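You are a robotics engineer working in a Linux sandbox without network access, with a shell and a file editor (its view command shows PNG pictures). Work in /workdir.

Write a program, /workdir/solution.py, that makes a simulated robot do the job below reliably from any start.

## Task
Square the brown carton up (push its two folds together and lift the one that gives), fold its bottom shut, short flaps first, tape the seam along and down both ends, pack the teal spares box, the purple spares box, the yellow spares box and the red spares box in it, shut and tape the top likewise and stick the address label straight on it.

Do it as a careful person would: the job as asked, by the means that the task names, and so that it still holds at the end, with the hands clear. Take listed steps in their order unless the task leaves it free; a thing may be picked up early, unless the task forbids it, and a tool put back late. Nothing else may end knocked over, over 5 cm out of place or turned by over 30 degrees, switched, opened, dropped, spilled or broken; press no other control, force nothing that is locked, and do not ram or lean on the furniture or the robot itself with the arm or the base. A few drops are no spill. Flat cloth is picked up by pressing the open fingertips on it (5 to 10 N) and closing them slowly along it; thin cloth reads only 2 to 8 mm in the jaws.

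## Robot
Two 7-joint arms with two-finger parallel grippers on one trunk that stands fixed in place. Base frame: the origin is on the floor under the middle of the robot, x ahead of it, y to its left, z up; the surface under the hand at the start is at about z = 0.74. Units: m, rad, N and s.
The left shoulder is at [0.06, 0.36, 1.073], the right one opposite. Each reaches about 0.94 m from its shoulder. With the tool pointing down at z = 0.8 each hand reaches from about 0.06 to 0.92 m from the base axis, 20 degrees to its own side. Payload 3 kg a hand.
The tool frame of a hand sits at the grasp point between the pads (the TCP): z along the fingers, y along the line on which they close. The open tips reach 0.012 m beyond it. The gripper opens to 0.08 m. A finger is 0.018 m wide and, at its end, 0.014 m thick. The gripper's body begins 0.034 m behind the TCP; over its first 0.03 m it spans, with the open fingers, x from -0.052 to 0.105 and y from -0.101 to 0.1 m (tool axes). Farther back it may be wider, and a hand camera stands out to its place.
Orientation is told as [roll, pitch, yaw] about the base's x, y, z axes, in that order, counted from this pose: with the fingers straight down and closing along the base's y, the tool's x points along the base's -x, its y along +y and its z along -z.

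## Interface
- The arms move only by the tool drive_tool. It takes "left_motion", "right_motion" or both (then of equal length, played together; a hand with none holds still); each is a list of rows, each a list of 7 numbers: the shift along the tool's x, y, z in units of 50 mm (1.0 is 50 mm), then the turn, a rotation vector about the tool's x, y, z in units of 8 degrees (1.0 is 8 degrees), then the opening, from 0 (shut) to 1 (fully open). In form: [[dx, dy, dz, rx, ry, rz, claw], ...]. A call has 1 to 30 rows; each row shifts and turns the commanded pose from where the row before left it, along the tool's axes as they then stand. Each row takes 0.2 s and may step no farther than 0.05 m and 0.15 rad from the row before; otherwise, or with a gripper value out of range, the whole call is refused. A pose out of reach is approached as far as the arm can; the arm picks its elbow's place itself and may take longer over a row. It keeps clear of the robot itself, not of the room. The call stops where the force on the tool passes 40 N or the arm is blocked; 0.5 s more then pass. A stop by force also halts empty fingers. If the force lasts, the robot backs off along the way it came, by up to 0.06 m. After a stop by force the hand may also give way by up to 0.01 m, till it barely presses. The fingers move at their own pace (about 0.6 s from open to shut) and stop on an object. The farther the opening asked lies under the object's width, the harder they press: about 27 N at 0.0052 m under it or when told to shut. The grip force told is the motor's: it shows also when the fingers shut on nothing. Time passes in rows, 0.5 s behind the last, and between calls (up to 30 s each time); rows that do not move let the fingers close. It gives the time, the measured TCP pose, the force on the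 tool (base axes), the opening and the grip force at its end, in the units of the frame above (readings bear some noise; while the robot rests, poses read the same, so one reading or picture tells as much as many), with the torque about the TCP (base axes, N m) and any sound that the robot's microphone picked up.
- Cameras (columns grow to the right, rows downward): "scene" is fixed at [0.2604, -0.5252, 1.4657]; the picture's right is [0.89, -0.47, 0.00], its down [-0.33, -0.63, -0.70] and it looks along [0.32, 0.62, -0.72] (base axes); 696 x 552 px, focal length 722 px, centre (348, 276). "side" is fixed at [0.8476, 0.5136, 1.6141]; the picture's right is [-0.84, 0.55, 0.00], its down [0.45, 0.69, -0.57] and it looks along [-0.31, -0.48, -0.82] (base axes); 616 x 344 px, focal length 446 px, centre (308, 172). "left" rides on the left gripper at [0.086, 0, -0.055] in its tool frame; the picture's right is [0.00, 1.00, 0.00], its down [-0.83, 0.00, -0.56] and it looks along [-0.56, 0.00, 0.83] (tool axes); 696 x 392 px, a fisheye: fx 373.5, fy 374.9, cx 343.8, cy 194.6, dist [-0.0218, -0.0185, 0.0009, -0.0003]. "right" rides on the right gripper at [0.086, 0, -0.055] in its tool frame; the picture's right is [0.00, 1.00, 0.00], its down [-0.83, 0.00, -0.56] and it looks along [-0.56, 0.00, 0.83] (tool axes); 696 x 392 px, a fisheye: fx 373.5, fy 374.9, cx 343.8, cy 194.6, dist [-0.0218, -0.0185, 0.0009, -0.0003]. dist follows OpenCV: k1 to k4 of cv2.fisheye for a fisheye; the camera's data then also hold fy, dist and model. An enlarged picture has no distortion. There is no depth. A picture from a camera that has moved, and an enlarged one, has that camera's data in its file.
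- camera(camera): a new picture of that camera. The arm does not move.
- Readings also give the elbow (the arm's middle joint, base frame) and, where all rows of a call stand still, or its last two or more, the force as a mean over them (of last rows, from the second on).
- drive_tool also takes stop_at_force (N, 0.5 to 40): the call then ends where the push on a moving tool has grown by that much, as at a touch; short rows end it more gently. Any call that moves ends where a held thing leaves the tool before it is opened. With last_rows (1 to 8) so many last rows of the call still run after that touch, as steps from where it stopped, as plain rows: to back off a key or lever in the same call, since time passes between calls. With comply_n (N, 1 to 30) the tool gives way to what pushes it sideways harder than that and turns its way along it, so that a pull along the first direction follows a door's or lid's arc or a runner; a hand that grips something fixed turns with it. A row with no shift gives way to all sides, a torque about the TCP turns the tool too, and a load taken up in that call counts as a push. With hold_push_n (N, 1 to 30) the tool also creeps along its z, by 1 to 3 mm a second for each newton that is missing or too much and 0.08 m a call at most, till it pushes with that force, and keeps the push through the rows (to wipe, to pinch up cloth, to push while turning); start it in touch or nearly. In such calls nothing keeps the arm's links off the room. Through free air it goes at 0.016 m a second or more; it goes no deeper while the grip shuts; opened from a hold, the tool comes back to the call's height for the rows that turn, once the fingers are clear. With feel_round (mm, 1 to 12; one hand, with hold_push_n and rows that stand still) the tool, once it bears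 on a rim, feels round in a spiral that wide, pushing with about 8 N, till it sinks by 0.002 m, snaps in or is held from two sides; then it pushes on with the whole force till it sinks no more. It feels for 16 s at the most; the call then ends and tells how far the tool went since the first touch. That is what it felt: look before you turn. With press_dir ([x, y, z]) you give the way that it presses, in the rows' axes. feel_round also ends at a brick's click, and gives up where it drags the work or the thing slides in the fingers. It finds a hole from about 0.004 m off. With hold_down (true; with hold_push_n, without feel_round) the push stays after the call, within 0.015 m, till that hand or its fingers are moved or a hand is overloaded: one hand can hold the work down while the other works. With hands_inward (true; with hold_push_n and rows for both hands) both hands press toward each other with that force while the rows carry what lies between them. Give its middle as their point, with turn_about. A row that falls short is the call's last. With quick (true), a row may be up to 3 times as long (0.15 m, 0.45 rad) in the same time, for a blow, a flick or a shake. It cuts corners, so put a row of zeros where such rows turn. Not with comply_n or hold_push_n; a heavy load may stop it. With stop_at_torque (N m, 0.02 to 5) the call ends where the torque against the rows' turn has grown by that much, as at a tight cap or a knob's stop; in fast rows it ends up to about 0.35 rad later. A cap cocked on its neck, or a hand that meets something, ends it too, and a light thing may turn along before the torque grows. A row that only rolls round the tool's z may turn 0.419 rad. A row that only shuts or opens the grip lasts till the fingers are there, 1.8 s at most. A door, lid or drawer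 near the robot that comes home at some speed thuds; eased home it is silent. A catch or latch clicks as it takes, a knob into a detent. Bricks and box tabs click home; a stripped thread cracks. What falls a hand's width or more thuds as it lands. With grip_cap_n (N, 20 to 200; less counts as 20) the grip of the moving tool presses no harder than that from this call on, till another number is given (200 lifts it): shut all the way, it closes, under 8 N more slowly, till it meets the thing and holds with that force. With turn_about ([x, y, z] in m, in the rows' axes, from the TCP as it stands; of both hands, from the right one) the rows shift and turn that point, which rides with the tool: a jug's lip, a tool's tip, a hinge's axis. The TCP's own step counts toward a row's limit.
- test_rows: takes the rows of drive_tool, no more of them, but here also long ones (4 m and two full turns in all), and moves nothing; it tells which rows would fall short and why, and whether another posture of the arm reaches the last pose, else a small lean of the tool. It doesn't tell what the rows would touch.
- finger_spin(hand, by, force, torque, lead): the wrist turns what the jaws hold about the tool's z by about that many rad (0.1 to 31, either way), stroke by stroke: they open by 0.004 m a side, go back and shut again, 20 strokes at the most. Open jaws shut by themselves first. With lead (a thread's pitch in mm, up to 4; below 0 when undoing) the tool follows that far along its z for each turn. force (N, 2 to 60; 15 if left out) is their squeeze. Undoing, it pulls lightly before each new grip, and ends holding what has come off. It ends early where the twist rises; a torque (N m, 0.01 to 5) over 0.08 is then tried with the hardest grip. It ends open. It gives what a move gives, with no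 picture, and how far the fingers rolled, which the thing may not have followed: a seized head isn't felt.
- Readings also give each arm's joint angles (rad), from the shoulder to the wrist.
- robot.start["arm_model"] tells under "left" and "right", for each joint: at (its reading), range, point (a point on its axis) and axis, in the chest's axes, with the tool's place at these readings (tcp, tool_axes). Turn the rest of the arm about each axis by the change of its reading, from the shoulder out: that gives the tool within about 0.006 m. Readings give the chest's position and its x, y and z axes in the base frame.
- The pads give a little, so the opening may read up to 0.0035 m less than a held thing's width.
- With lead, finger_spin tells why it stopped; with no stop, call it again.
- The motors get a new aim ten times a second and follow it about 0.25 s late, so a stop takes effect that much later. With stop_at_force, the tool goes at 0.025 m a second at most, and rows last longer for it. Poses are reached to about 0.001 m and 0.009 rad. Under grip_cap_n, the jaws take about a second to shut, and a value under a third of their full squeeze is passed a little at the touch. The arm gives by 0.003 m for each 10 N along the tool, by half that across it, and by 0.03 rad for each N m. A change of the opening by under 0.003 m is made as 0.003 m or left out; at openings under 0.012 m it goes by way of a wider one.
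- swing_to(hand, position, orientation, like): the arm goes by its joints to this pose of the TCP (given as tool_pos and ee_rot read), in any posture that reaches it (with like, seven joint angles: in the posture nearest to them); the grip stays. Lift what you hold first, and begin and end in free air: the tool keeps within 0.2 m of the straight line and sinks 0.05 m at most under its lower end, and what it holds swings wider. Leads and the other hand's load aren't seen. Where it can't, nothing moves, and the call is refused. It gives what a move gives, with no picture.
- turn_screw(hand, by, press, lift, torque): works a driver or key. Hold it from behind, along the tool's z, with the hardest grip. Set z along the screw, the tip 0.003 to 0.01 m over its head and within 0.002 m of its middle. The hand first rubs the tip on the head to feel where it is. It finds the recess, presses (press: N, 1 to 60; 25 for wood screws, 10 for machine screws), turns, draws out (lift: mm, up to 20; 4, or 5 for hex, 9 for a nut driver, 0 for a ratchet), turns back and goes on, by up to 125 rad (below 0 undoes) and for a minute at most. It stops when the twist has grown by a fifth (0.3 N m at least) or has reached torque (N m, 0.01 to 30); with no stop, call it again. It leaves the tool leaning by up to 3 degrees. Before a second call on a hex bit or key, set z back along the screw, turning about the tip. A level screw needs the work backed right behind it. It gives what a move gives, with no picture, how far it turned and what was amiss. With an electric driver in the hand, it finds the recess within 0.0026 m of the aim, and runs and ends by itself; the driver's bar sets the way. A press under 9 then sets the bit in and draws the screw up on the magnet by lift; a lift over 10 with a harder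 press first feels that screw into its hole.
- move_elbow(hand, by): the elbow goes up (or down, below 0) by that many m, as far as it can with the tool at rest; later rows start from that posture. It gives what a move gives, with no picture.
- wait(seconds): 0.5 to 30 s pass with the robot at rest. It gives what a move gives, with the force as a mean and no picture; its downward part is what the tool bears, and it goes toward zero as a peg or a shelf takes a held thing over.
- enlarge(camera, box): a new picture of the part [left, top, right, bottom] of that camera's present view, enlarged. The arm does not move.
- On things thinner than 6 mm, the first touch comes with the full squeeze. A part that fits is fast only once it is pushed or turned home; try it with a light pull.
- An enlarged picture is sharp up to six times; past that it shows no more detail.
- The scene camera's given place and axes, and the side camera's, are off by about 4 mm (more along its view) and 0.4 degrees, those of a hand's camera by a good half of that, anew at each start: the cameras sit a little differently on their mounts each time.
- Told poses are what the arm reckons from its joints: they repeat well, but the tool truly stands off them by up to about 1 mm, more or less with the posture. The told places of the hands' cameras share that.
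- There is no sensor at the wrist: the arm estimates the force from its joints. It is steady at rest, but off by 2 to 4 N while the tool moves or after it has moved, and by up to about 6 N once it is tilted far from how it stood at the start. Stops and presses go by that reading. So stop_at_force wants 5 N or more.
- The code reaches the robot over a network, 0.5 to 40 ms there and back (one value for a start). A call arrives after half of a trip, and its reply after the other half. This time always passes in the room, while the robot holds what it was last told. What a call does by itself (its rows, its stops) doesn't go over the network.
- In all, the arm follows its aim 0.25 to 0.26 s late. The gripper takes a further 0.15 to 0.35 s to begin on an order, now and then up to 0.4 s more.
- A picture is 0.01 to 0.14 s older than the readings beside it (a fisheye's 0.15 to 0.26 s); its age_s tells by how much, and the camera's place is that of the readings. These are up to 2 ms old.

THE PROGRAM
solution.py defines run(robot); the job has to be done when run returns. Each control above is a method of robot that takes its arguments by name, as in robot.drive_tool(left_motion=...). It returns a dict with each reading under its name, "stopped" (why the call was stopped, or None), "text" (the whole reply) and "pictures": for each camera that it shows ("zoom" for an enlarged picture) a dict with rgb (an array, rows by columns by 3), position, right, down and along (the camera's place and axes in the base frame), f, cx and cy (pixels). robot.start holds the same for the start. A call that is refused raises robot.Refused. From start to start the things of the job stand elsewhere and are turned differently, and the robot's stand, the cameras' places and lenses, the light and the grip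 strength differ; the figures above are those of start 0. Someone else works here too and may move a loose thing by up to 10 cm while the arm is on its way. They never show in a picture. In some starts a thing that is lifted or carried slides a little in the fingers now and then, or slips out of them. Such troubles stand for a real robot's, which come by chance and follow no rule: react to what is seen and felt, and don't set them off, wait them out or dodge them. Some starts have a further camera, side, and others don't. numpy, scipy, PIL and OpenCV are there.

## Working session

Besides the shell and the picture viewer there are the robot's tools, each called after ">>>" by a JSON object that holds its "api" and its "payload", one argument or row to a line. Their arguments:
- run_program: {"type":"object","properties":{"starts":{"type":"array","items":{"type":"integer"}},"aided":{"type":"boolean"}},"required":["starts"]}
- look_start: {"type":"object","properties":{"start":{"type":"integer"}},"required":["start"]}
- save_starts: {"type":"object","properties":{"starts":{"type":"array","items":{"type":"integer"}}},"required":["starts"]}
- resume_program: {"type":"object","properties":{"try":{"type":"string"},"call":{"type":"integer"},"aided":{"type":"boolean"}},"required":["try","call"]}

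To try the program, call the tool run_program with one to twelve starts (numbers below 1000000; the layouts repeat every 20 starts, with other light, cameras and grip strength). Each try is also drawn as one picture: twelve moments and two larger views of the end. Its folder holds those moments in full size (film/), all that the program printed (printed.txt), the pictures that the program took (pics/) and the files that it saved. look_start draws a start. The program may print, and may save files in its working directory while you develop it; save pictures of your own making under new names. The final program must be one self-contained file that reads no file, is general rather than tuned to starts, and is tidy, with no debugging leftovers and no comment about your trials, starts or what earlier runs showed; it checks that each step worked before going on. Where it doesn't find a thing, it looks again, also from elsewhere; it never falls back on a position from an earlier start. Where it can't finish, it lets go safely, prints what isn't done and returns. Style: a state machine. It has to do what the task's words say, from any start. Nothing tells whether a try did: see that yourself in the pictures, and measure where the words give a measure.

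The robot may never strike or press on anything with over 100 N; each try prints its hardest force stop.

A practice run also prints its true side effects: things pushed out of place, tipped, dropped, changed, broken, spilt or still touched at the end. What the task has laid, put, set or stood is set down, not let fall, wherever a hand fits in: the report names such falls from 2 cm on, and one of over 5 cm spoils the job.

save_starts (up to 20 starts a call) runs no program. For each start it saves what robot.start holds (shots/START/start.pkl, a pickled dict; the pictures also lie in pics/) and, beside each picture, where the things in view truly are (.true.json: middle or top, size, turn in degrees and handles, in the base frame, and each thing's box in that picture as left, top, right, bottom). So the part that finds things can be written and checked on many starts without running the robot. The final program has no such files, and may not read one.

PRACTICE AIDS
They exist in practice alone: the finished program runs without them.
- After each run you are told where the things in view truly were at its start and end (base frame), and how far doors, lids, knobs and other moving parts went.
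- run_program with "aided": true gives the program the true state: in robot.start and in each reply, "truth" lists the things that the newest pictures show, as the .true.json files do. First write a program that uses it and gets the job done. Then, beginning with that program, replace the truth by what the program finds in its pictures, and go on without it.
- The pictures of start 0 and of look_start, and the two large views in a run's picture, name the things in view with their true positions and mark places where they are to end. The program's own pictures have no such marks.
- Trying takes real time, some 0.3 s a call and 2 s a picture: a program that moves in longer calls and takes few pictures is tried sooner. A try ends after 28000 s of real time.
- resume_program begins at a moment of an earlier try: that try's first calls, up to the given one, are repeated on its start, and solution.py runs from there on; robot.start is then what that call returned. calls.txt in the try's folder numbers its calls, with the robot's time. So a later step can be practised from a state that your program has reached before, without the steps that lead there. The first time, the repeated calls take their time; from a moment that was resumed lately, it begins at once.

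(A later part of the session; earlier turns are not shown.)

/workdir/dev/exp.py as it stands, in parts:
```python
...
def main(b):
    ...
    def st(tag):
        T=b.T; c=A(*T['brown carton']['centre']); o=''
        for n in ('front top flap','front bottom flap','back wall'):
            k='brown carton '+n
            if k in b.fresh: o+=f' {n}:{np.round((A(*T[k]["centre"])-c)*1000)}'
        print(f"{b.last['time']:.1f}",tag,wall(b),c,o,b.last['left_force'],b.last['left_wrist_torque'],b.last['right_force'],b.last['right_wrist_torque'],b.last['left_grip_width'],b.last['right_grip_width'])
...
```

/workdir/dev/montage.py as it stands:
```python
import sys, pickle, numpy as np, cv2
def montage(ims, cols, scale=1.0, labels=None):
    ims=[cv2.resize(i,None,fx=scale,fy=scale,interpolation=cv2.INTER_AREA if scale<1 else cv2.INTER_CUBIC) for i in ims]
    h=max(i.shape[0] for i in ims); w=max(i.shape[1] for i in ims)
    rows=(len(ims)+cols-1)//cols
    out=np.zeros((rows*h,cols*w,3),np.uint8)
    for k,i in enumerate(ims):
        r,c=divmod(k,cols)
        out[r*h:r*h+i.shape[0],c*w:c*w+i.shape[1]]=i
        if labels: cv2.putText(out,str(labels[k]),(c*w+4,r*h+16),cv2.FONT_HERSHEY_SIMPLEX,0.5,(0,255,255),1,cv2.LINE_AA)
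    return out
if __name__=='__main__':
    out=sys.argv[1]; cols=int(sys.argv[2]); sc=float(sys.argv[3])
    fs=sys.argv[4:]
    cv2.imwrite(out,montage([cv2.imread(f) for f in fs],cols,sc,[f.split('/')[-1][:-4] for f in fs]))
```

```bash
cd /workdir; dev/L | sed 's/bw[=?].*C=/C=/; s/front top flap/ft/; s/front bottom flap/fb/; s/back wall/bw/; s/, / /g'
```

```text
== /workdir/runs/043_start19
[3|81s] squeezed: L [0.578 -0.008 0.851] F=[0.6 7.6 3.0] R [0.577 -0.203 0.851] F=[0.0 -9.2 1.3] | rw=90 lw=90 C=[0.574 -0.023 0.853] yaw 100.0 tilt 90 
82.3 lift 90.5 [ 0.575 -0.023  0.929]  ft:[92.  0.  0.] fb:[-91.   0.   0.] bw:[   1. -164.    2.] [0.7 7.0 0.2] [0.19 0.27 -0.07] [1.2 -8.9 0.6] [0.07 0.15 0.09] 0.08 0.08
85.9 wait 90.4 [ 0.575 -0.023  0.93 ]  ft:[91.  1.  0.] fb:[-92.   0.   0.] bw:[   0. -163.    1.] [0.4 6.6 0.6] [0.22 0.31 -0.02] [1.3 -8.8 0.6] [0.09 0.13 0.09] 0.08 0.08
89.4 wait 90.4 [ 0.575 -0.023  0.93 ]  ft:[91.  1.  0.] fb:[-92.   0.   0.] bw:[   0. -163.    1.] [0.3 6.5 0.6] [0.24 0.33 -0.03] [1.3 -8.6 0.7] [0.07 0.14 0.09] 0.08 0.08
92.9 wait 90.4 [ 0.575 -0.023  0.93 ]  ft:[91.  1.  0.] fb:[-92.   0.   0.] bw:[   0. -163.    1.] [0.3 6.6 0.5] [0.22 0.33 -0.02] [1.3 -8.7 0.7] [0.09 0.12 0.09] 0.08 0.08
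96.5 wait 90.4 [ 0.575 -0.023  0.93 ]  ft:[91.  1.  0.] fb:[-92.   0.   0.] bw:[   0. -163.    1.] [0.3 6.5 0.4] [0.23 0.29 -0.03] [1.2 -8.7 0.7] [0.08 0.12 0.07] 0.08 0.08
97.2 6 90.2 [ 0.569 -0.022  0.93 ]  ft:[ 91.   4. -10.] fb:[-91.  -3.  10.] bw:[   6. -163.    1.] [2.4 6.6 0.6] [0.25 0.39 -0.27] [2.0 -7.3 -0.1] [-0.02 0.15 -0.01] 0.08 0.08
97.9 12 89.7 [ 0.564 -0.02   0.93 ]  ft:[ 89.   5. -19.] fb:[-89.  -6.  19.] bw:[  10. -164.    0.] [1.3 6.6 1.2] [0.31 0.27 -0.22] [2.8 -8.0 -0.8] [0.03 0.25 0.09] 0.08 0.08
98.7 18 90.0 [ 0.559 -0.018  0.93 ]  ft:[ 86.   8. -29.] fb:[-87.  -8.  28.] bw:[  15. -163.    1.] [1.2 7.3 1.7] [0.51 0.41 -0.15] [2.6 -9.9 -0.4] [0.12 0.21 0.17] 0.08 0.08
99.4 21 89.6 [ 0.556 -0.018  0.93 ]  ft:[ 85.   9. -33.] fb:[-85.  -9.  33.] bw:[  18. -162.    0.] [0.5 7.5 2.3] [0.55 0.39 -0.31] [3.8 -9.2 0.2] [0.07 0.24 0.3] 0.08 0.08
100.1 24 90.0 [ 0.553 -0.017  0.93 ]  ft:[ 83.  10. -37.] fb:[-83. -10.  37.] bw:[  21. -163.    1.] [0.3 6.7 2.7] [0.61 0.29 -0.28] [3.1 -8.6 1.3] [0.02 0.22 0.2] 0.08 0.08
100.8 26 77.6 [ 0.552 -0.018  0.93 ]  ft:[ 81.  12. -41.] fb:[-81. -13.  40.] bw:[   9. -160.  -34.] [1.7 1.5 1.4] [0.27 0.44 -0.14] [2.0 -2.3 0.0] [0.21 0.08 0.07] 0.08 0.08
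```

```bash
cd /workdir; ls; ls dev; cat solution.py; cat dev/lib0.py; cat dev/lib.py
```

```text
dev
pics
runs
shots
solution.py
start0
v
L
__pycache__
exp.py
k1.py
kin.py
lib.py
lib0.py
m.py
meas1.py
montage.py
steps.py
import sys; sys.path.insert(0,'/workdir/dev')
import exp
def run(robot):
    try: exp.main(exp.Bot(robot))
    except exp.Halt: exp.print('HALT')
import numpy as np, cv2, json, pickle
from scipy.spatial.transform import Rotation as Rot
R0 = np.diag([-1.0, 1.0, -1.0])
def rpy2R(e): return Rot.from_euler('xyz', e).as_matrix() @ R0
def R2rpy(R): return Rot.from_matrix(R @ R0).as_euler('xyz')
def Rz(a): return Rot.from_euler('z', a).as_matrix()
def Ry(a): return Rot.from_euler('y', a).as_matrix()
def Rx(a): return Rot.from_euler('x', a).as_matrix()
D = np.pi/180
class Bot:
    def __init__(s, robot):
        s.r = robot; s.last = robot.start
        s.grip = {h: min(1.0, s.last[h+'_grip_width']/0.08) for h in ('left','right')}
    def pose(s, h): return np.array(s.last[h+'_tool_pos']), rpy2R(s.last[h+'_ee_rot'])
    def rows(s, h, wps, step=0.045, ang=0.14):
        p, R = s.pose(h); out=[]
        for (q, Q, g) in wps:
            q = p if q is None else np.array(q, float); Q = R if Q is None else Q
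            if g is not None: s.grip[h]=g
            rv = Rot.from_matrix(R.T@Q).as_rotvec()
            n = max(1, int(np.ceil(np.linalg.norm(q-p)/step)), int(np.ceil(np.linalg.norm(rv)/ang)))
            d = (q-p)/n; dR = Rot.from_rotvec(rv/n).as_matrix()
            for i in range(n):
                out.append([*(R.T@d/0.05), *(rv/n/(8*D)), s.grip[h]]); R = R@dR
            p = q; R = Q
        return [[float(x) for x in r] for r in out]
    def go(s, h, p=None, R=None, g=None, step=0.045, ang=0.14, **kw):
        rows = s.rows(h, [(p,R,g)], step, ang)
        for i in range(0,len(rows),30):
            s.last = s.r.drive_tool(**{h+'_motion': rows[i:i+30]}, **kw)
            if s.last['stopped']: print('STOP', s.last['stopped']); break
        return s.last
CAM_T = np.array([0.086,0,-0.055])
def cam_pose(target, dist, yaw, pitch, off=-12*D):
    """tool pose so that the camera looks at target (off: target this far above picture centre)"""
    R = Rz(yaw)@Ry(pitch)@R0
    a = 34.3*D+off
    d = R@np.array([-np.sin(a),0,np.cos(a)])
    return np.array(target)-dist*d-R@CAM_T, R
def proj(pic, P):
    P=np.asarray(P,float); q=P-np.array(pic['position'])
    x,y,z=q@np.array(pic['right']),q@np.array(pic['down']),q@np.array(pic['along'])
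    if pic.get('model')=='fisheye':
        r=np.hypot(x,y); th=np.arctan2(r,z); k=pic['dist']
        td=th*(1+k[0]*th**2+k[1]*th**4+k[2]*th**6+k[3]*th**8); s=td/np.maximum(r,1e-9)
        return np.stack([pic['f']*x*s+pic['cx'],pic['fy']*y*s+pic['cy']],-1)
    return np.stack([pic['f']*x/z+pic['cx'],pic.get('fy',pic['f'])*y/z+pic['cy']],-1)
def ray(pic, uv):
    uv=np.asarray(uv,float); x=(uv[...,0]-pic['cx'])/pic['f']; y=(uv[...,1]-pic['cy'])/pic.get('fy',pic['f'])
    if pic.get('model')=='fisheye':
        td=np.hypot(x,y); th=td.copy(); k=pic['dist']
        for _ in range(8): th=td/(1+k[0]*th**2+k[1]*th**4+k[2]*th**6+k[3]*th**8)
        s=np.sin(th)/np.maximum(td,1e-9); x,y,z=x*s,y*s,np.cos(th)
    else: z=np.ones_like(x)
    d=x[...,None]*np.array(pic['right'])+y[...,None]*np.array(pic['down'])+z[...,None]*np.array(pic['along'])
    return d/np.linalg.norm(d,axis=-1,keepdims=True)
def onplane(pic, uv, z):
    d=ray(pic,uv); p=np.array(pic['position']); return p+d*((z-p[2])/d[...,2])[...,None]
def loadpic(f):
    p=json.load(open(f[:-4]+'.json')); p['rgb']=cv2.imread(f)[...,::-1].copy(); return p
def zoom(robot, h, P, w):
    pic=robot.camera(camera=h)['pictures'][h]
    u,v=proj(pic,P); H,W=pic['rgb'].shape[:2]; hh=w*H/W
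    l=np.clip(u-w/2,0,W-w); t=np.clip(v-hh/2,0,H-hh)
    return robot.enlarge(camera=h, box=[int(l),int(t),int(l+w),int(t+hh)])
import sys; sys.path.insert(0,'/workdir/dev')
import numpy as np, cv2, json, pickle, time
from scipy.spatial.transform import Rotation as Rot
from lib0 import R0,rpy2R,R2rpy,Rx,Ry,Rz,D,cam_pose,proj,ray,onplane,loadpic,CAM_T
np.set_printoptions(precision=4,suppress=True,linewidth=200)
A=lambda *a: np.array(a,float)
HANDS=('left','right')
def axis_rot(ax,a): ax=np.asarray(ax,float); return Rot.from_rotvec(ax/np.linalg.norm(ax)*a).as_matrix()
def frame(z,x=None,y=None):
    z=np.asarray(z,float); z=z/np.linalg.norm(z)
    if x is not None:
        x=np.asarray(x,float); x=x-z*(x@z); x/=np.linalg.norm(x); y=np.cross(z,x)
    else:
        y=np.asarray(y,float); y=y-z*(y@z); y/=np.linalg.norm(y); x=np.cross(y,z)
    return np.stack([x,y,z],1)
import os
_log=open('log.txt','a',buffering=1) if '/runs/' in os.getcwd() else sys.stdout
import builtins
def print(*a,**k): builtins.print(*a,file=_log,**k)
class Halt(Exception): pass
class Bot:
    strict=True; trace=()
    def __init__(s, robot):
        s.r = robot; s.last = robot.start; s.T={}; s.pics=dict(robot.start.get('pictures') or {})
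        s.grip = {h: (1.0 if s.last[h+'_grip_width']>0.078 else 0.0 if s.last[h+'_gripper_force']>5 else s.last[h+'_grip_width']/0.08) for h in HANDS}
        s.cmd = {h: s.pose(h) for h in HANDS}; s.note(s.last); s.n=0
    def note(s,r):
        s.last=r if 'time' in r else s.last
        s.fresh=set()
        for t in r.get('truth') or []: s.T[t['name']]=t; s.fresh.add(t['name'])
        return r
    def pose(s, h): return np.array(s.last[h+'_tool_pos']), rpy2R(s.last[h+'_ee_rot'])
    def F(s,h): return np.array(s.last[h+'_force'])
    def move(s, left=None, right=None, step=0.04, ang=0.12, hold=0, base='cmd', **kw):
        """waypoints: lists of (p,R,g); same count for both hands"""
        W={h:(w if isinstance(w,list) else [w]) for h,w in (('left',left),('right',right)) if w is not None}
        cur={h:(s.pose(h) if base=='meas' else s.cmd[h]) for h in W}; rows={h:[] for h in W}
        for k in range(max(len(w) for w in W.values())):
            seg={}; n=1
            for h in W:
                w=W[h][min(k,len(W[h])-1)]; w=tuple(w)+(None,)*(3-len(w))
                p,R=cur[h]; q=p if w[0] is None else np.array(w[0],float); Q=R if w[1] is None else w[1]
                if w[2] is not None: s.grip[h]=w[2]
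                rv=Rot.from_matrix(R.T@Q).as_rotvec(); seg[h]=(q,Q,rv)
                n=max(n,int(np.ceil(np.linalg.norm(q-p)/step-1e-6)),int(np.ceil(np.linalg.norm(rv)/ang-1e-6)))
            for h in W:
                p,R=cur[h]; q,Q,rv=seg[h]; d=(q-p)/n; dR=Rot.from_rotvec(rv/n).as_matrix()
                for i in range(n):
                    rows[h].append([float(x) for x in (*(R.T@d/0.05),*(rv/n/(8*D)),s.grip[h])]); R=R@dR
                cur[h]=(q,Q)
        for h in W: rows[h]+= [[0,0,0,0,0,0,float(s.grip[h])]]*hold
        N=len(next(iter(rows.values())))
        for i in range(0,N,30):
            s.note(s.r.drive_tool(**{h+'_motion':rows[h][i:i+30] for h in W},**kw)); s.n+=1
            if s.trace: print('   call',s.n,' '.join(f"{h[0]} p={np.round(s.last[h+'_tool_pos'],2).tolist()} el={np.round(s.last[h+'_elbow'],2).tolist()} q={np.round(s.last[h+'_joint angles'],1).tolist()}".replace(', ',' ') for h in s.trace))
            if 'out of reach' in s.last['text']:
                print('REACH',[l for l in s.last['text'].split('\n') if 'out of reach' in l])
                for h in W: cur[h]=s.pose(h)
                if s.strict: s.pic('scene'); raise Halt()
                break
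            if s.last['stopped']:
                print('STOP',s.last['stopped'][:90])
                for h in W: cur[h]=s.pose(h)
                if ('limit' in s.last['stopped'] or 'blocked' in s.last['stopped']) and s.strict: s.pic('scene'); raise Halt()
                break
        for h in W: s.cmd[h]=cur[h]
        for h in W:
            e=np.linalg.norm(s.pose(h)[0]-cur[h][0]); a=np.linalg.norm(Rot.from_matrix(s.pose(h)[1].T@cur[h][1]).as_rotvec())
            if e>0.008 or a>0.06: print(f'  off {h} {e:.3f} {a:.2f}',[l for l in s.last['text'].split('\n') if ':' not in l or 'short' in l or 'sound' in l])
        return s.last
    def go(s,h,p=None,R=None,g=None,**kw): return s.move(**{h:(p,R,g)},**kw)
    def swing(s,h,p,R,like=None):
        kw={} if like is None else dict(like=[float(x) for x in like])
        s.note(s.r.swing_to(hand=h,position=[float(x) for x in p],orientation=[float(x) for x in R2rpy(R)],**kw)); s.cmd[h]=(np.array(p),R); s.n+=1
    def elbow(s,h,by): s.n+=1; s.note(s.r.move_elbow(hand=h,by=by)); print('   elbow',h,s.last[h+'_elbow'],np.round(s.last[h+'_joint angles'],1),s.last['text'].split('\n')[0][:150])
    def wait(s,t): s.n+=1; return s.note(s.r.wait(seconds=t))
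    def pic(s,c):
        s.n+=1; r=s.r.camera(camera=c); s.note(r); s.pics[c]=r['pictures'][c]; return s.pics[c]
    def zoom(s,c,P,w):
        p=s.pics[c] if c in('scene','side') and c in s.pics else s.pic(c)
        u,v=proj(p,P); H,W=p['rgb'].shape[:2]; w=min(w,H)
        l=np.clip(u-w/2,0,W-w); t=np.clip(v-w/2,0,H-w); s.n+=1
        return s.r.enlarge(camera=c,box=[int(l),int(t),int(l+w),int(t+w)])['pictures']['zoom']
    def ang(s):
        o=[]
        for n in ['right wall','left wall','back wall']+[f'{a} {b} flap' for b in('bottom','top') for a in ('left','right','front','back')]:
            k='brown carton '+n; t=s.T.get(k)
            o.append(''.join(w[0] for w in n.split()[:2])+('='+f"{t['now']:.4g}" if t and k in s.fresh else '?'))
        c=s.T.get('brown carton')
        return ' '.join(o)+(f" C={c['centre']} yaw {c['yaw']} tilt {c['tilt']}" if c else '')
    def show(s,tag,hands=HANDS,carton=True):
        L=s.last
        print(f"[{s.n}|{L['time']:.0f}s] {tag}:",' '.join(f"{h[0].upper()} {np.round(L[h+'_tool_pos'],3).tolist()} F={L[h+'_force']}".replace(', ',' ') for h in hands), ('| '+s.ang()) if carton else '',[l for l in L['text'].split('\n') if 'sound' in l or 'heard' in l] or '')
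```

```bash
cd /workdir; cat dev/steps.py; cat dev/exp.py; cat dev/L; cat dev/m.py
```

```text
from lib import *
def carton_frame(b):
    c=b.T['brown carton']; C=A(*c['centre']); C[2]=0.74; Q=Rz((c['yaw']+90)*D)
    return (lambda x,y,z: C+Q@A(x,y,z)),Q
def wall(b):
    for n in ('left','right'):
        if f'brown carton {n} wall' in b.fresh: return b.T[f'brown carton {n} wall']['now']
    return 180-b.T['brown carton back wall']['now']
ROLLER=A(0.141,-0.050,0.0); BLADE=A(0.130,-0.0245,0); HANDLE_Y=-0.017
def gun_frame(b):
    t=b.T['red tape gun']; G=A(*t['centre']); return G,Rz(t['yaw']*D)
def gunstate(b):
    t=b.T['red tape gun']; p,R=b.pose('right')
    return f"gun{'' if 'red tape gun' in b.fresh else '(stale)'} c={np.round(R.T@(A(*t['centre'])-p)*1000)} F={b.F('right')} T={b.last['right_wrist_torque']}"
EDGE=A(0.009,0,0.012)
def diamond(W,Q,a,be,yB,g=0.6,drop=0.0):
    """both tool poses for wall angle a, roll be (deg), lower corner at yB"""
    pre=np.interp(a,[2,8,20,40,70],[0.013,0.011,0.004,0.002,0.001]); t=0.0035
    al,ar=be*D,(a-be)*D
    zB=t*max(np.cos(al),np.cos(ar))
    out=[]
    for s,l,own,oth,d in ((1,0.22,al,ar,0.002),(-1,0.16,ar,al,0.007+drop)):
        lean=np.clip(oth/D-28,0,52)
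        R=Q@Rx(-s*lean*D)@Rz(s*90*D)@R0
        y=yB+s*(l*np.cos(own)+t*np.sin(max(own,oth))-pre); z=zB+l*np.sin(own)
        out.append((W(0,y,z)-R@(EDGE-A(0,0,d)),R,g))
    return out
def roll(a): return np.interp(a,[0,16,60,180],[0,0,30,90])
def square(b,amax,ret=90,dwell=0):
    W,Q=carton_frame(b); g=0.6
    l,r=diamond(W,Q,2,0,-0.11)
    def st(tag): print(tag,b.F('left'),b.F('right'),'ang',wall(b),b.T['brown carton']['centre'],b.T['brown carton']['tilt'],b.T['brown carton']['yaw'])
    b.move(left=[(W(0,0.13,0.1),l[1],g),(W(0,0.13,0.02),),(W(0,0.121,0.0135),)],right=[(W(0,-0.29,0.1),r[1],g),(W(0,-0.29,0.025),),(W(0,-0.282,0.0145),)])
    b.move(left=l,right=r,step=0.003,hold=1)
    yB=lambda a: np.interp(a,[2,30,130],[-0.11,-0.11,-0.13])
    drop=lambda a: np.interp(a,[30,90],[0,0.003])
    def run(P,tag): b.move(left=[p[0] for p in P],right=[p[1] for p in P],hold=2); st(tag)
    for a0,a1,n in ((2,20,12),(20,amax,26)):
        run([diamond(W,Q,a,roll(a),yB(a),drop=drop(a)) for a in np.linspace(a0,a1,n+1)[1:]],f'arc {a1}')
    if dwell: b.wait(dwell); st('dwell')
    b.pic('scene')
    run([diamond(W,Q,a,roll(a),yB(amax),drop=0.003) for a in np.linspace(amax,100,int((amax-100)/4)+2)[1:]],'back')
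    run([diamond(W,Q,np.interp(u,[0,1],[100,ret]),np.interp(u,[0,1],[50,9]),np.interp(u,[0,1],[yB(amax),-0.18]),drop=0.003) for u in np.linspace(0,1,16)[1:]],'down')
    b.pic('scene')
    b.move(left=(b.cmd['left'][0]+Q@A(0,0.02,-0.004),),step=0.004,hold=2); st('left off')
    b.move(left=(b.cmd['left'][0]+Q@A(0,0.05,0.1),),right=(b.cmd['right'][0]+Q@A(0,-0.05,0.03),),step=0.01,hold=2); st('right off')
    b.wait(10); st('10 s'); b.pic('scene')

def square2(b,amax=131,dwell=45):
    W,Q=carton_frame(b); g=0.6
    l,r=diamond(W,Q,2,0,-0.11)
    def st(tag): print(tag,b.F('left'),b.F('right'),'ang',wall(b),b.T['brown carton']['centre'],b.T['brown carton']['tilt'],b.T['brown carton']['yaw'])
    b.move(left=[(W(0,0.13,0.1),l[1],g),(W(0,0.13,0.02),),(W(0,0.121,0.0135),)],right=[(W(0,-0.29,0.1),r[1],g),(W(0,-0.29,0.025),),(W(0,-0.282,0.0145),)])
    b.move(left=l,right=r,step=0.003,hold=1)
    yB=lambda a: np.interp(a,[2,40,70,130],[-0.11,-0.11,-0.085,0.01])
    drop=lambda a: np.interp(a,[60,131],[0,0.003])
    def run(P,tag): b.move(left=[p[0] for p in P],right=[p[1] for p in P],hold=2); st(tag)
    for a0,a1,n in ((2,20,12),(20,amax,26)):
        run([diamond(W,Q,a,roll(a),yB(a),drop=drop(a)) for a in np.linspace(a0,a1,n+1)[1:]],f'arc {a1}')
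    while dwell>0: b.wait(min(dwell,30)); dwell-=30
    P=[]
    for u in np.linspace(0,1,26)[1:]:
        a=np.interp(u,[0,0.4,1],[amax,108,93]); ar=np.interp(u,[0,0.4,1],[amax/2,45,12])
        P.append(diamond(W,Q,a,a-ar,0.01,drop=0.003))
    run(P,'down')
    b.pic('scene')
    yF=0.01-0.006
    Rl=b.cmd['left'][1]
    b.move(right=(b.cmd['right'][0]+Q@A(0,-0.04,0),),left=(W(0,yF-0.002,0.2225)-Rl@EDGE,),step=0.004,hold=2); st('off')
    b.move(left=[(W(0,yF+0.015,0.226)-Rl@EDGE,),(W(0,yF+0.015,0.205)-Rl@EDGE,)],hold=1); st('unhooked')
    P=W(0,yF-0.082,0.125)
    l0,r0=wall_grip(W(0,yF-0.082,0.19),Q,0.095,0,0.6); l,_=wall_grip(P,Q,0.092,-45*D); _,r=wall_grip(P,Q,0.10,-45*D)
    _,r0=wall_grip(W(0,yF-0.082,0.11),Q,0.11,0,0.6)
    b.move(left=[l0,l],right=[r0,r],step=0.02,hold=2); st('ready')
    b.pic('scene'); b.show('sq')
    return P,Q

TAU=18*D
def wall_grip(P,Q,half,swing,g=1.0):
    """both poses with the fingertips on walls at P +- half along Q's y"""
    out=[]
    for s in (1,-1):
        R=Q@Ry(swing)@frame(A(0,-s*np.cos(TAU),-np.sin(TAU)),x=A(0,0,1))
        out.append((P+Q@A(0,s*half,0)-R@EDGE,R,g))
    return out
def carton_mid(b):
    """middle and axes of the tube from truth of walls"""
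    T=b.T; f=A(*T['brown carton']['centre'])
    k='brown carton back wall'; return (f+A(*T[k]['centre']))/2
def turn(b,P,yaw,s0,P1,yaw1=0.0,lift=0.06,pre=0.0035,approach=True):
    Q=Rz(yaw); s0=s0*D
    if approach:
        l,r=wall_grip(P,Q,0.082+0.03,s0)
        b.move(left=[(l[0]+A(0,0.02,0.04),l[1],1.0),l],right=[(r[0]+A(0,-0.02,0.04),r[1],1.0),r])
    l,r=wall_grip(P,Q,0.082+0.004,s0); b.move(left=l,right=r,step=0.01,hold=2); b.show('near')
    l,r=wall_grip(P,Q,0.082-pre,s0); b.move(left=l,right=r,step=0.002,hold=2); b.show('squeezed'); b.pic('scene')
    top=max(P[2],P1[2])+lift; L=[]
    Pa=A(P[0],P[1],top); Pb=A(P1[0],P1[1],top)
    L.append(wall_grip(Pa,Q,0.082-pre,s0))
    for u in np.linspace(0,1,16)[1:]: L.append(wall_grip(Pa+(Pb-Pa)*u,Rz(yaw+(yaw1-yaw)*u),0.082-pre,s0+u*90*D))
    L.append(wall_grip(P1+A(0,0,0.006),Rz(yaw1),0.082-pre,s0+90*D))
    b.move(left=[p[0] for p in L],right=[p[1] for p in L],step=0.015,hold=2); b.show('turned'); b.pic('scene')
    l,r=wall_grip(P1,Rz(yaw1),0.082-pre,s0+90*D); b.move(left=l,right=r,step=0.002,hold=2); b.show('down')
    l,r=wall_grip(P1,Rz(yaw1),0.082+0.03,s0+90*D); b.move(left=l,right=r,step=0.008,hold=1); b.show('off'); b.pic('scene')

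def lean_R(Q,s,lean): return Q@Rx(-s*lean*D)@Rz(s*90*D)@R0
def flap_pose(H,out,th,r,R,side,gap=0.0,g=0.0):
    """fingertip on a flap hinged at H, folded inward by th (deg); side +1: on its outer face"""
    th=th*D; Z=A(0,0,1); u=Z*np.cos(th)-out*np.sin(th); m=side*(out*np.cos(th)+Z*np.sin(th))
    h=0.009*abs(m@R[:,0])+(0.014+0.04*g)*abs(m@R[:,1])
    return (H+r*u+(0.00175+h+gap)*m-0.012*R[:,2],R,g)
def both(b,f,seq,**kw):
    L=[f(1,*a) for a in seq]; Rr=[f(-1,*a) for a in seq]; return b.move(left=L,right=Rr,**kw)
def up(b,dz,dy=0.0,**kw): b.move(left=(b.cmd['left'][0]+A(0,dy,dz),),right=(b.cmd['right'][0]+A(0,-dy,dz),),**kw)
def spread_long(b,C,Q,to=-100,dwell=3):
    """C: middle of the carton at the height of the long flaps' hinges"""
    f=lambda s,th,r,gap: flap_pose(C+Q@A(0,s*0.082,0),Q@A(0,s,0),th,r,lean_R(Q,s,42),-1,gap)
    g=lambda s,th,r,gap,dz: (f(s,th,r,gap)[0]+A(0,0,dz),)+f(s,th,r,gap)[1:]
    both(b,g,[(0,0.06,0.012,0.06)]); both(b,f,[(0,0.062,0.02)]+[(t,0.055,0) for t in np.linspace(-10,to,10)],step=0.015,hold=2); b.show('spread')
    b.wait(dwell); both(b,f,[(t,0.06,0.004) for t in np.linspace(to,-10,4)],step=0.02); up(b,0.05,hold=2); b.show('spread, free')
def fold_short(b,C,Q,to=130,dwell=20):
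    f=lambda s,th,r,gap: flap_pose(C+Q@A(s*0.112,0,-0.004),Q@A(s,0,0),th,r,Q@Ry((6 if s>0 else -18)*D)@R0,1,gap)
    g=lambda s,th,r,gap,dz: (f(s,th,r,gap)[0]+A(0,0,dz),)+f(s,th,r,gap)[1:]
    both(b,lambda s:(C+Q@A(s*0.14,s*0.10,0.12),f(s,0,0.06,0)[1],0),[()]); both(b,g,[(0,0.06,0.015,0.05),(0,0.06,0.015,0)]); b.pic('scene')
    both(b,f,[(t,np.interp(t,[0,90,130],[0.06,0.05,0.04]),0) for t in np.linspace(0,to,14)],step=0.012,hold=2); b.show('short in'); b.pic('scene')
    b.wait(dwell); b.show('dwell'); up(b,0.06,step=0.01,hold=2); b.show('short free'); b.wait(10); b.show('10 s')

def fold_long(b,C,Q,dwell=20,th0=-35,to=92):
    def f(s,th,r,gap): return flap_pose(C+Q@A(0,s*0.082,0),Q@A(0,s,0),th,r,lean_R(Q,s,np.interp(th,[-40,0,90],[65,55,48])),1,gap)
    both(b,lambda s:(C+Q@A(0,s*0.17,0.13),f(s,0,0.06,0)[1],0),[()])
    both(b,lambda s:(f(s,th0,0.06,0.005)[0]+Q@A(0,s*0.04,0.01),f(s,th0,0.06,0)[1],0),[()]); both(b,f,[(th0,0.065,0.005)]); b.pic('scene')
    rr=lambda t: np.interp(t,[th0,0,90],[0.065,0.055,0.05])
    both(b,f,[(t,rr(t),0) for t in np.linspace(th0,45,12)],step=0.012,hold=2); b.show('long 45'); b.pic('scene')
    both(b,f,[(t,rr(t),0) for t in np.linspace(50,to,7)],step=0.012,hold=2); b.show('long in'); b.pic('scene')
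    b.wait(dwell); b.show('dwell'); up(b,0.06,0.03,step=0.01,hold=2); b.show('long free'); b.wait(10); b.show('10 s')

def out_R(Q,s,lean,yaw=90): return Q@Rx(-s*lean*D)@Rz(-s*yaw*D)@R0
def spread2(b,C,Q,to=-30):
    f=lambda s,th,r,gap: flap_pose(C+Q@A(0,s*0.082,0),Q@A(0,s,0),th,r,out_R(Q,s,15),-1,gap,1.0)
    g=lambda s,th,r,gap,dz: (f(s,th,r,gap)[0]+A(0,0,dz),)+f(s,th,r,gap)[1:]
    both(b,g,[(0,0.06,0.01,0.05)]); both(b,f,[(0,0.062,0.012)]+[(t,0.06,0) for t in np.linspace(-10,to,3)],step=0.01,hold=3); b.show('spread')
    both(b,f,[(-5,0.062,0.004)],step=0.02); up(b,0.05,hold=2); b.show('spread, free')
def short2(b,C,Q,to=132,dwell=20):
    RR=lambda s: Q@Ry((4 if s>0 else -10)*D)@Rz((-123 if s>0 else 57)*D)@R0
    f=lambda s,th,r,gap: flap_pose(C+Q@A(s*0.112,0,-0.004),Q@A(s,0,0),th,r,RR(s),1,gap)
    g=lambda s,th,r,gap,dz: (f(s,th,r,gap)[0]+A(0,0,dz),)+f(s,th,r,gap)[1:]
    both(b,lambda s:(C+Q@A(s*0.14,s*0.09,0.12),RR(s),0),[()]); both(b,g,[(0,0.06,0.012,0.05),(0,0.06,0.012,0)]); b.pic('scene')
    both(b,f,[(t,np.interp(t,[0,90,130],[0.06,0.05,0.04]),0) for t in np.linspace(0,to,14)],step=0.012,hold=2); b.show('short in'); b.pic('scene')
    b.wait(dwell); up(b,0.04,step=0.01); both(b,lambda s:(C+Q@A(s*0.1,0,0.11),),[()]);b.show('short free')
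def long2(b,C,Q,dwell=20,th0=-20,to=112):
    def f(s,th,r,gap): return flap_pose(C+Q@A(0,s*0.082,0),Q@A(0,s,0),th,r,out_R(Q,s,np.interp(th,[0,90],[35,28])),1,gap,1.0)
    both(b,lambda s:(C+Q@A(s*0.08,s*0.12,0.12),),[()])
    both(b,lambda s:(C+Q@A(0,s*0.14,0.11),f(s,th0,0.06,0)[1],1.0),[()])
    both(b,f,[(th0,0.065,0.012)]); b.pic('scene')
    rr=lambda t: np.interp(t,[th0,0,90],[0.065,0.058,0.05])
    both(b,f,[(t,rr(t),0) for t in np.linspace(th0,45,10)],step=0.012,hold=2); b.show('long 45'); b.pic('scene')
    both(b,f,[(t,rr(t),0) for t in np.linspace(50,90,7)],step=0.012,hold=2); b.show('long 90')
    both(b,f,[(t,rr(t),0) for t in np.linspace(95,to,4)],step=0.012,hold=2); b.show('long in'); b.pic('scene')
    b.wait(dwell); b.show('dwell'); up(b,0.08,0.01,step=0.01,hold=2); b.show('long free'); b.wait(10); b.show('10 s')

def short3(b,C,Q,to=150,dwell=20):
    RR=lambda s: Q@Ry((4 if s>0 else -10)*D)@Rz((-123 if s>0 else 57)*D)@R0
    f=lambda s,th,r,gap: flap_pose(C+Q@A(s*0.112,0,-0.004),Q@A(s,0,0),th,r,RR(s),1,gap)
    g=lambda s,th,r,gap,dz: (f(s,th,r,gap)[0]+A(0,0,dz),)+f(s,th,r,gap)[1:]
    rr=lambda t: np.interp(t,[0,90,130,160],[0.06,0.05,0.04,0.036])
    def arc(a,c): both(b,f,[(t,rr(t),0) for t in np.linspace(a,c,int(abs(c-a)/10)+2)[1:]],step=0.012,hold=2); b.show(f'at {c}')
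    both(b,lambda s:(C+Q@A(s*0.14,s*0.09,0.12),RR(s),0),[()]); both(b,g,[(0,0.06,0.012,0.05),(0,0.06,0.012,0)])
    arc(0,to); b.wait(dwell); arc(to,70); up(b,0.08)
    b.go('right',C+Q@A(-0.1,-0.15,0.13)); b.elbow('right',0.2); b.elbow('left',0.2)
def long3(b,C,Q,dwell=20,th0=-20,to=91):
    def f(s,th,r,gap): return flap_pose(C+Q@A(0,s*0.082,0),Q@A(0,s,0),th,r,out_R(Q,s,np.interp(th,[0,90],[35,28])),1,gap,1.0)
    b.go('left',C+Q@A(0.08,0.12,0.13))
    both(b,lambda s:(C+Q@A(0,s*0.14,0.11),f(s,th0,0.06,0)[1],1.0),[()])
    rr=lambda t: np.interp(t,[th0,0,90],[0.065,0.058,0.05])
    both(b,f,[(th0,0.065,0.012)]+[(t,rr(t),0) for t in np.linspace(th0,to,16)],step=0.012,hold=2); b.show('long in')
    b.wait(dwell); up(b,0.08,0.01,step=0.01,hold=2); b.show('long free')
GRIP=A(-0.06,-0.017,0)
def gun_pose(P,phi,Q=np.eye(3)):
    phi=phi*D; gx=Q@A(np.sin(phi),0,-np.cos(phi)); gy=Q@A(np.cos(phi),0,np.sin(phi)); gz=np.cross(gx,gy)
    d=ROLLER-GRIP
    return (P-d[0]*gx-d[1]*gy,np.stack([-gx,gy,-gz],1),0)
def take_gun(b):
    G,Qg=gun_frame(b); R=Qg@R0; p=G+Qg@GRIP
    b.move(right=[(p+A(0,0,0.25),R,0.7)]); b.elbow('right',0.2)
    b.move(right=[(p+A(0,0,0.03),)]); b.move(right=[(p,)],step=0.01,hold=1); b.move(right=[(p,R,0)],hold=4); print(gunstate(b))
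    b.move(right=[(p+A(0,0,0.05),)],step=0.015); b.move(right=[(p+A(0,0,0.3),)]); return p,R
def roller_now(b):
    p,R=b.pose('right'); d=ROLLER-GRIP; return p-d[0]*R[:,0]+d[1]*R[:,1]
def gs(b,tag):
    t=b.T.get('red tape gun'); p,R=b.pose('right'); c=b.T['brown carton']
    print(f"[{b.n}] {tag} roller={np.round(roller_now(b),4).tolist()} F={b.last['right_force']} T={b.last['right_wrist_torque']} w={b.last['right_grip_width']} LF={b.last['left_force']} C={c['centre']}",(np.round(R.T@(A(*t['centre'])-p)*1000).tolist() if 'red tape gun' in b.fresh else ''),[l for l in b.last['text'].split('\n') if 'sound' in l or 'heard' in l] or '')

def standing(b,top):
    t=b.T['brown carton inside']; yaw=(t['yaw']+90)%180-90
    return A(t['top'][0],t['top'][1],top),Rz(yaw*D)
def close_flaps(b,top,spread=True):
    C,Q=standing(b,top)
    both(b,lambda s:(C+Q@A(0,s*0.17,0.15),Q@Rx(-s*15*D)@R0),[()])
    both(b,lambda s:(C+Q@A(0,s*0.12,0.15),out_R(Q,s,15)),[()])
    if spread: spread2(b,C,Q)
    short3(b,C,Q); C,Q=standing(b,top); long3(b,C,Q); up(b,0.05,0.08)
def tape(b,top):
    C,Q=standing(b,top); r=0.0125; hw=0.1138
    W=lambda x,y,z: C+Q@A(x,y,z)
    R=Q@Ry(-10*D)@R0
    b.move(left=[(W(-0.03,0.02,0.12),R,0.7)])
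    b.move(left=[(W(-0.03,0,0.06),),(W(-0.03,0,0.011),)],step=0.01,hold=2); b.show('hold')
    def go(pts,tag,step=0.008): b.move(right=[gun_pose(W(x,0,z),phi,Q) for x,z,phi in pts],step=step,ang=0.06,hold=2); gs(b,tag)
    b.move(right=[gun_pose(W(0.15,-0.2,0.0),0,Q),gun_pose(W(0.15,0,-0.03),-5,Q)])
    go([(hw+r+0.008,-0.055,-5),(hw+r-0.007,-0.055,-5)],'far',0.004)
    arc=lambda a,d: (np.cos(a*D)*(r-d),np.sin(a*D)*(r-d))
    go([(hw+r-0.007,0,-5)]+[(hw+arc(a,d)[0],arc(a,d)[1],-5) for a,d in((30,0.006),(60,0.004),(90,0.003))]+[(0.075,r-0.003,-5)],'over')
    Rl=lean_R(Q,1,48)
    b.move(left=[(W(-0.04,0,0.05),),(W(-0.04,0.12,0.08),),(W(0,0.1,0.05),Rl,1.0)]); b.move(left=[(W(0,0.06,-0.003)-Rl@A(-0.009,0,0.012),)],step=0.01,hold=2); b.show('left on')
    go([(0,r-0.003,10),(-0.06,r-0.003,35),(-hw,r-0.003,52)],'top')
    go([(-hw+arc(a,d)[0],arc(a,d)[1],52) for a,d in((120,0.003),(150,0.004),(180,0.005))]+[(-hw-r+0.005,-0.055,52)],'down')
    return W,Q,go
from steps import *
def main(b):
    f=A(*b.T['brown carton']['centre']); P=A(f[0],f[1]-0.082,0.854); Q=np.eye(3); s0=-45*D; pre=0.0035; P1=A(0.53,-0.08,0.871)
    l,r=wall_grip(P,Q,0.082+0.03,s0); b.move(left=l,right=r)
    l,r=wall_grip(P,Q,0.082+0.004,s0); b.move(left=l,right=r,step=0.01,hold=2)
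    l,r=wall_grip(P,Q,0.082-pre,s0); b.move(left=l,right=r,step=0.002,hold=2); b.show('squeezed')
    Pa=A(P[0],P[1],0.931); Pb=A(P1[0],P1[1],0.931)
    def st(tag):
        T=b.T; c=A(*T['brown carton']['centre']); o=''
        for n in ('front top flap','front bottom flap','back wall'):
            k='brown carton '+n
            if k in b.fresh: o+=f' {n}:{np.round((A(*T[k]["centre"])-c)*1000)}'
        print(f"{b.last['time']:.1f}",tag,wall(b),c,o,b.last['left_force'],b.last['left_wrist_torque'],b.last['right_force'],b.last['right_wrist_torque'],b.last['left_grip_width'],b.last['right_grip_width'])
    l,r=wall_grip(Pa,Q,0.082-pre,s0); b.move(left=l,right=r,step=0.015); st('lift')
    for i in range(4): b.wait(3); st('wait')
    for a in (6,12,18,21,24,26,28,30,32,34,38,44,50):
        u=a/90; l,r=wall_grip(Pa+(Pb-Pa)*u,Rz(27*D*u),0.082-pre,s0+u*90*D); b.move(left=l,right=r,step=0.015); st(a)
        if wall(b)<80: break
#!/bin/bash
n=${1:-$(ls /workdir/runs | tail -1 | cut -c1-3)}; n=$(printf %03d $((10#$n)))
for d in /workdir/runs/${n}_*; do echo "== $d"; cat $d/log.txt; done
import sys,glob,cv2,argparse,json
sys.path.insert(0,'/workdir/dev')
from montage import montage
ap=argparse.ArgumentParser(); ap.add_argument('run'); ap.add_argument('pat',nargs='*',default=['*']); ap.add_argument('-c',type=int,default=3); ap.add_argument('-s',type=float,default=0.7); ap.add_argument('-a',type=int,default=0); ap.add_argument('-b',type=int,default=None); ap.add_argument('-d',default='pics'); ap.add_argument('-o',default='m')
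a=ap.parse_args()
d=sorted(glob.glob('/workdir/runs/*'))[-1] if a.run=='L' else glob.glob(f'/workdir/runs/{int(a.run):03d}_*')[0]
fs=sorted(set(f for p in a.pat for f in glob.glob(f'{d}/{a.d}/*{p}*') if f.endswith(('.png','.jpg')) and not f.split('/')[-1].startswith('000_')))[a.a:a.b]
def rd(f):
    i=cv2.imread(f)
    try:
        if json.load(open(f[:-4]+'.json'))['down'][2]>0: i=i[::-1,::-1].copy()
    except Exception: pass
    return i
cv2.imwrite(f'/workdir/v/{a.o}.png',montage([rd(f) for f in fs],min(a.c,len(fs)),a.s,[f.split('/')[-1][:-4] for f in fs])); print(d,len(fs))
```

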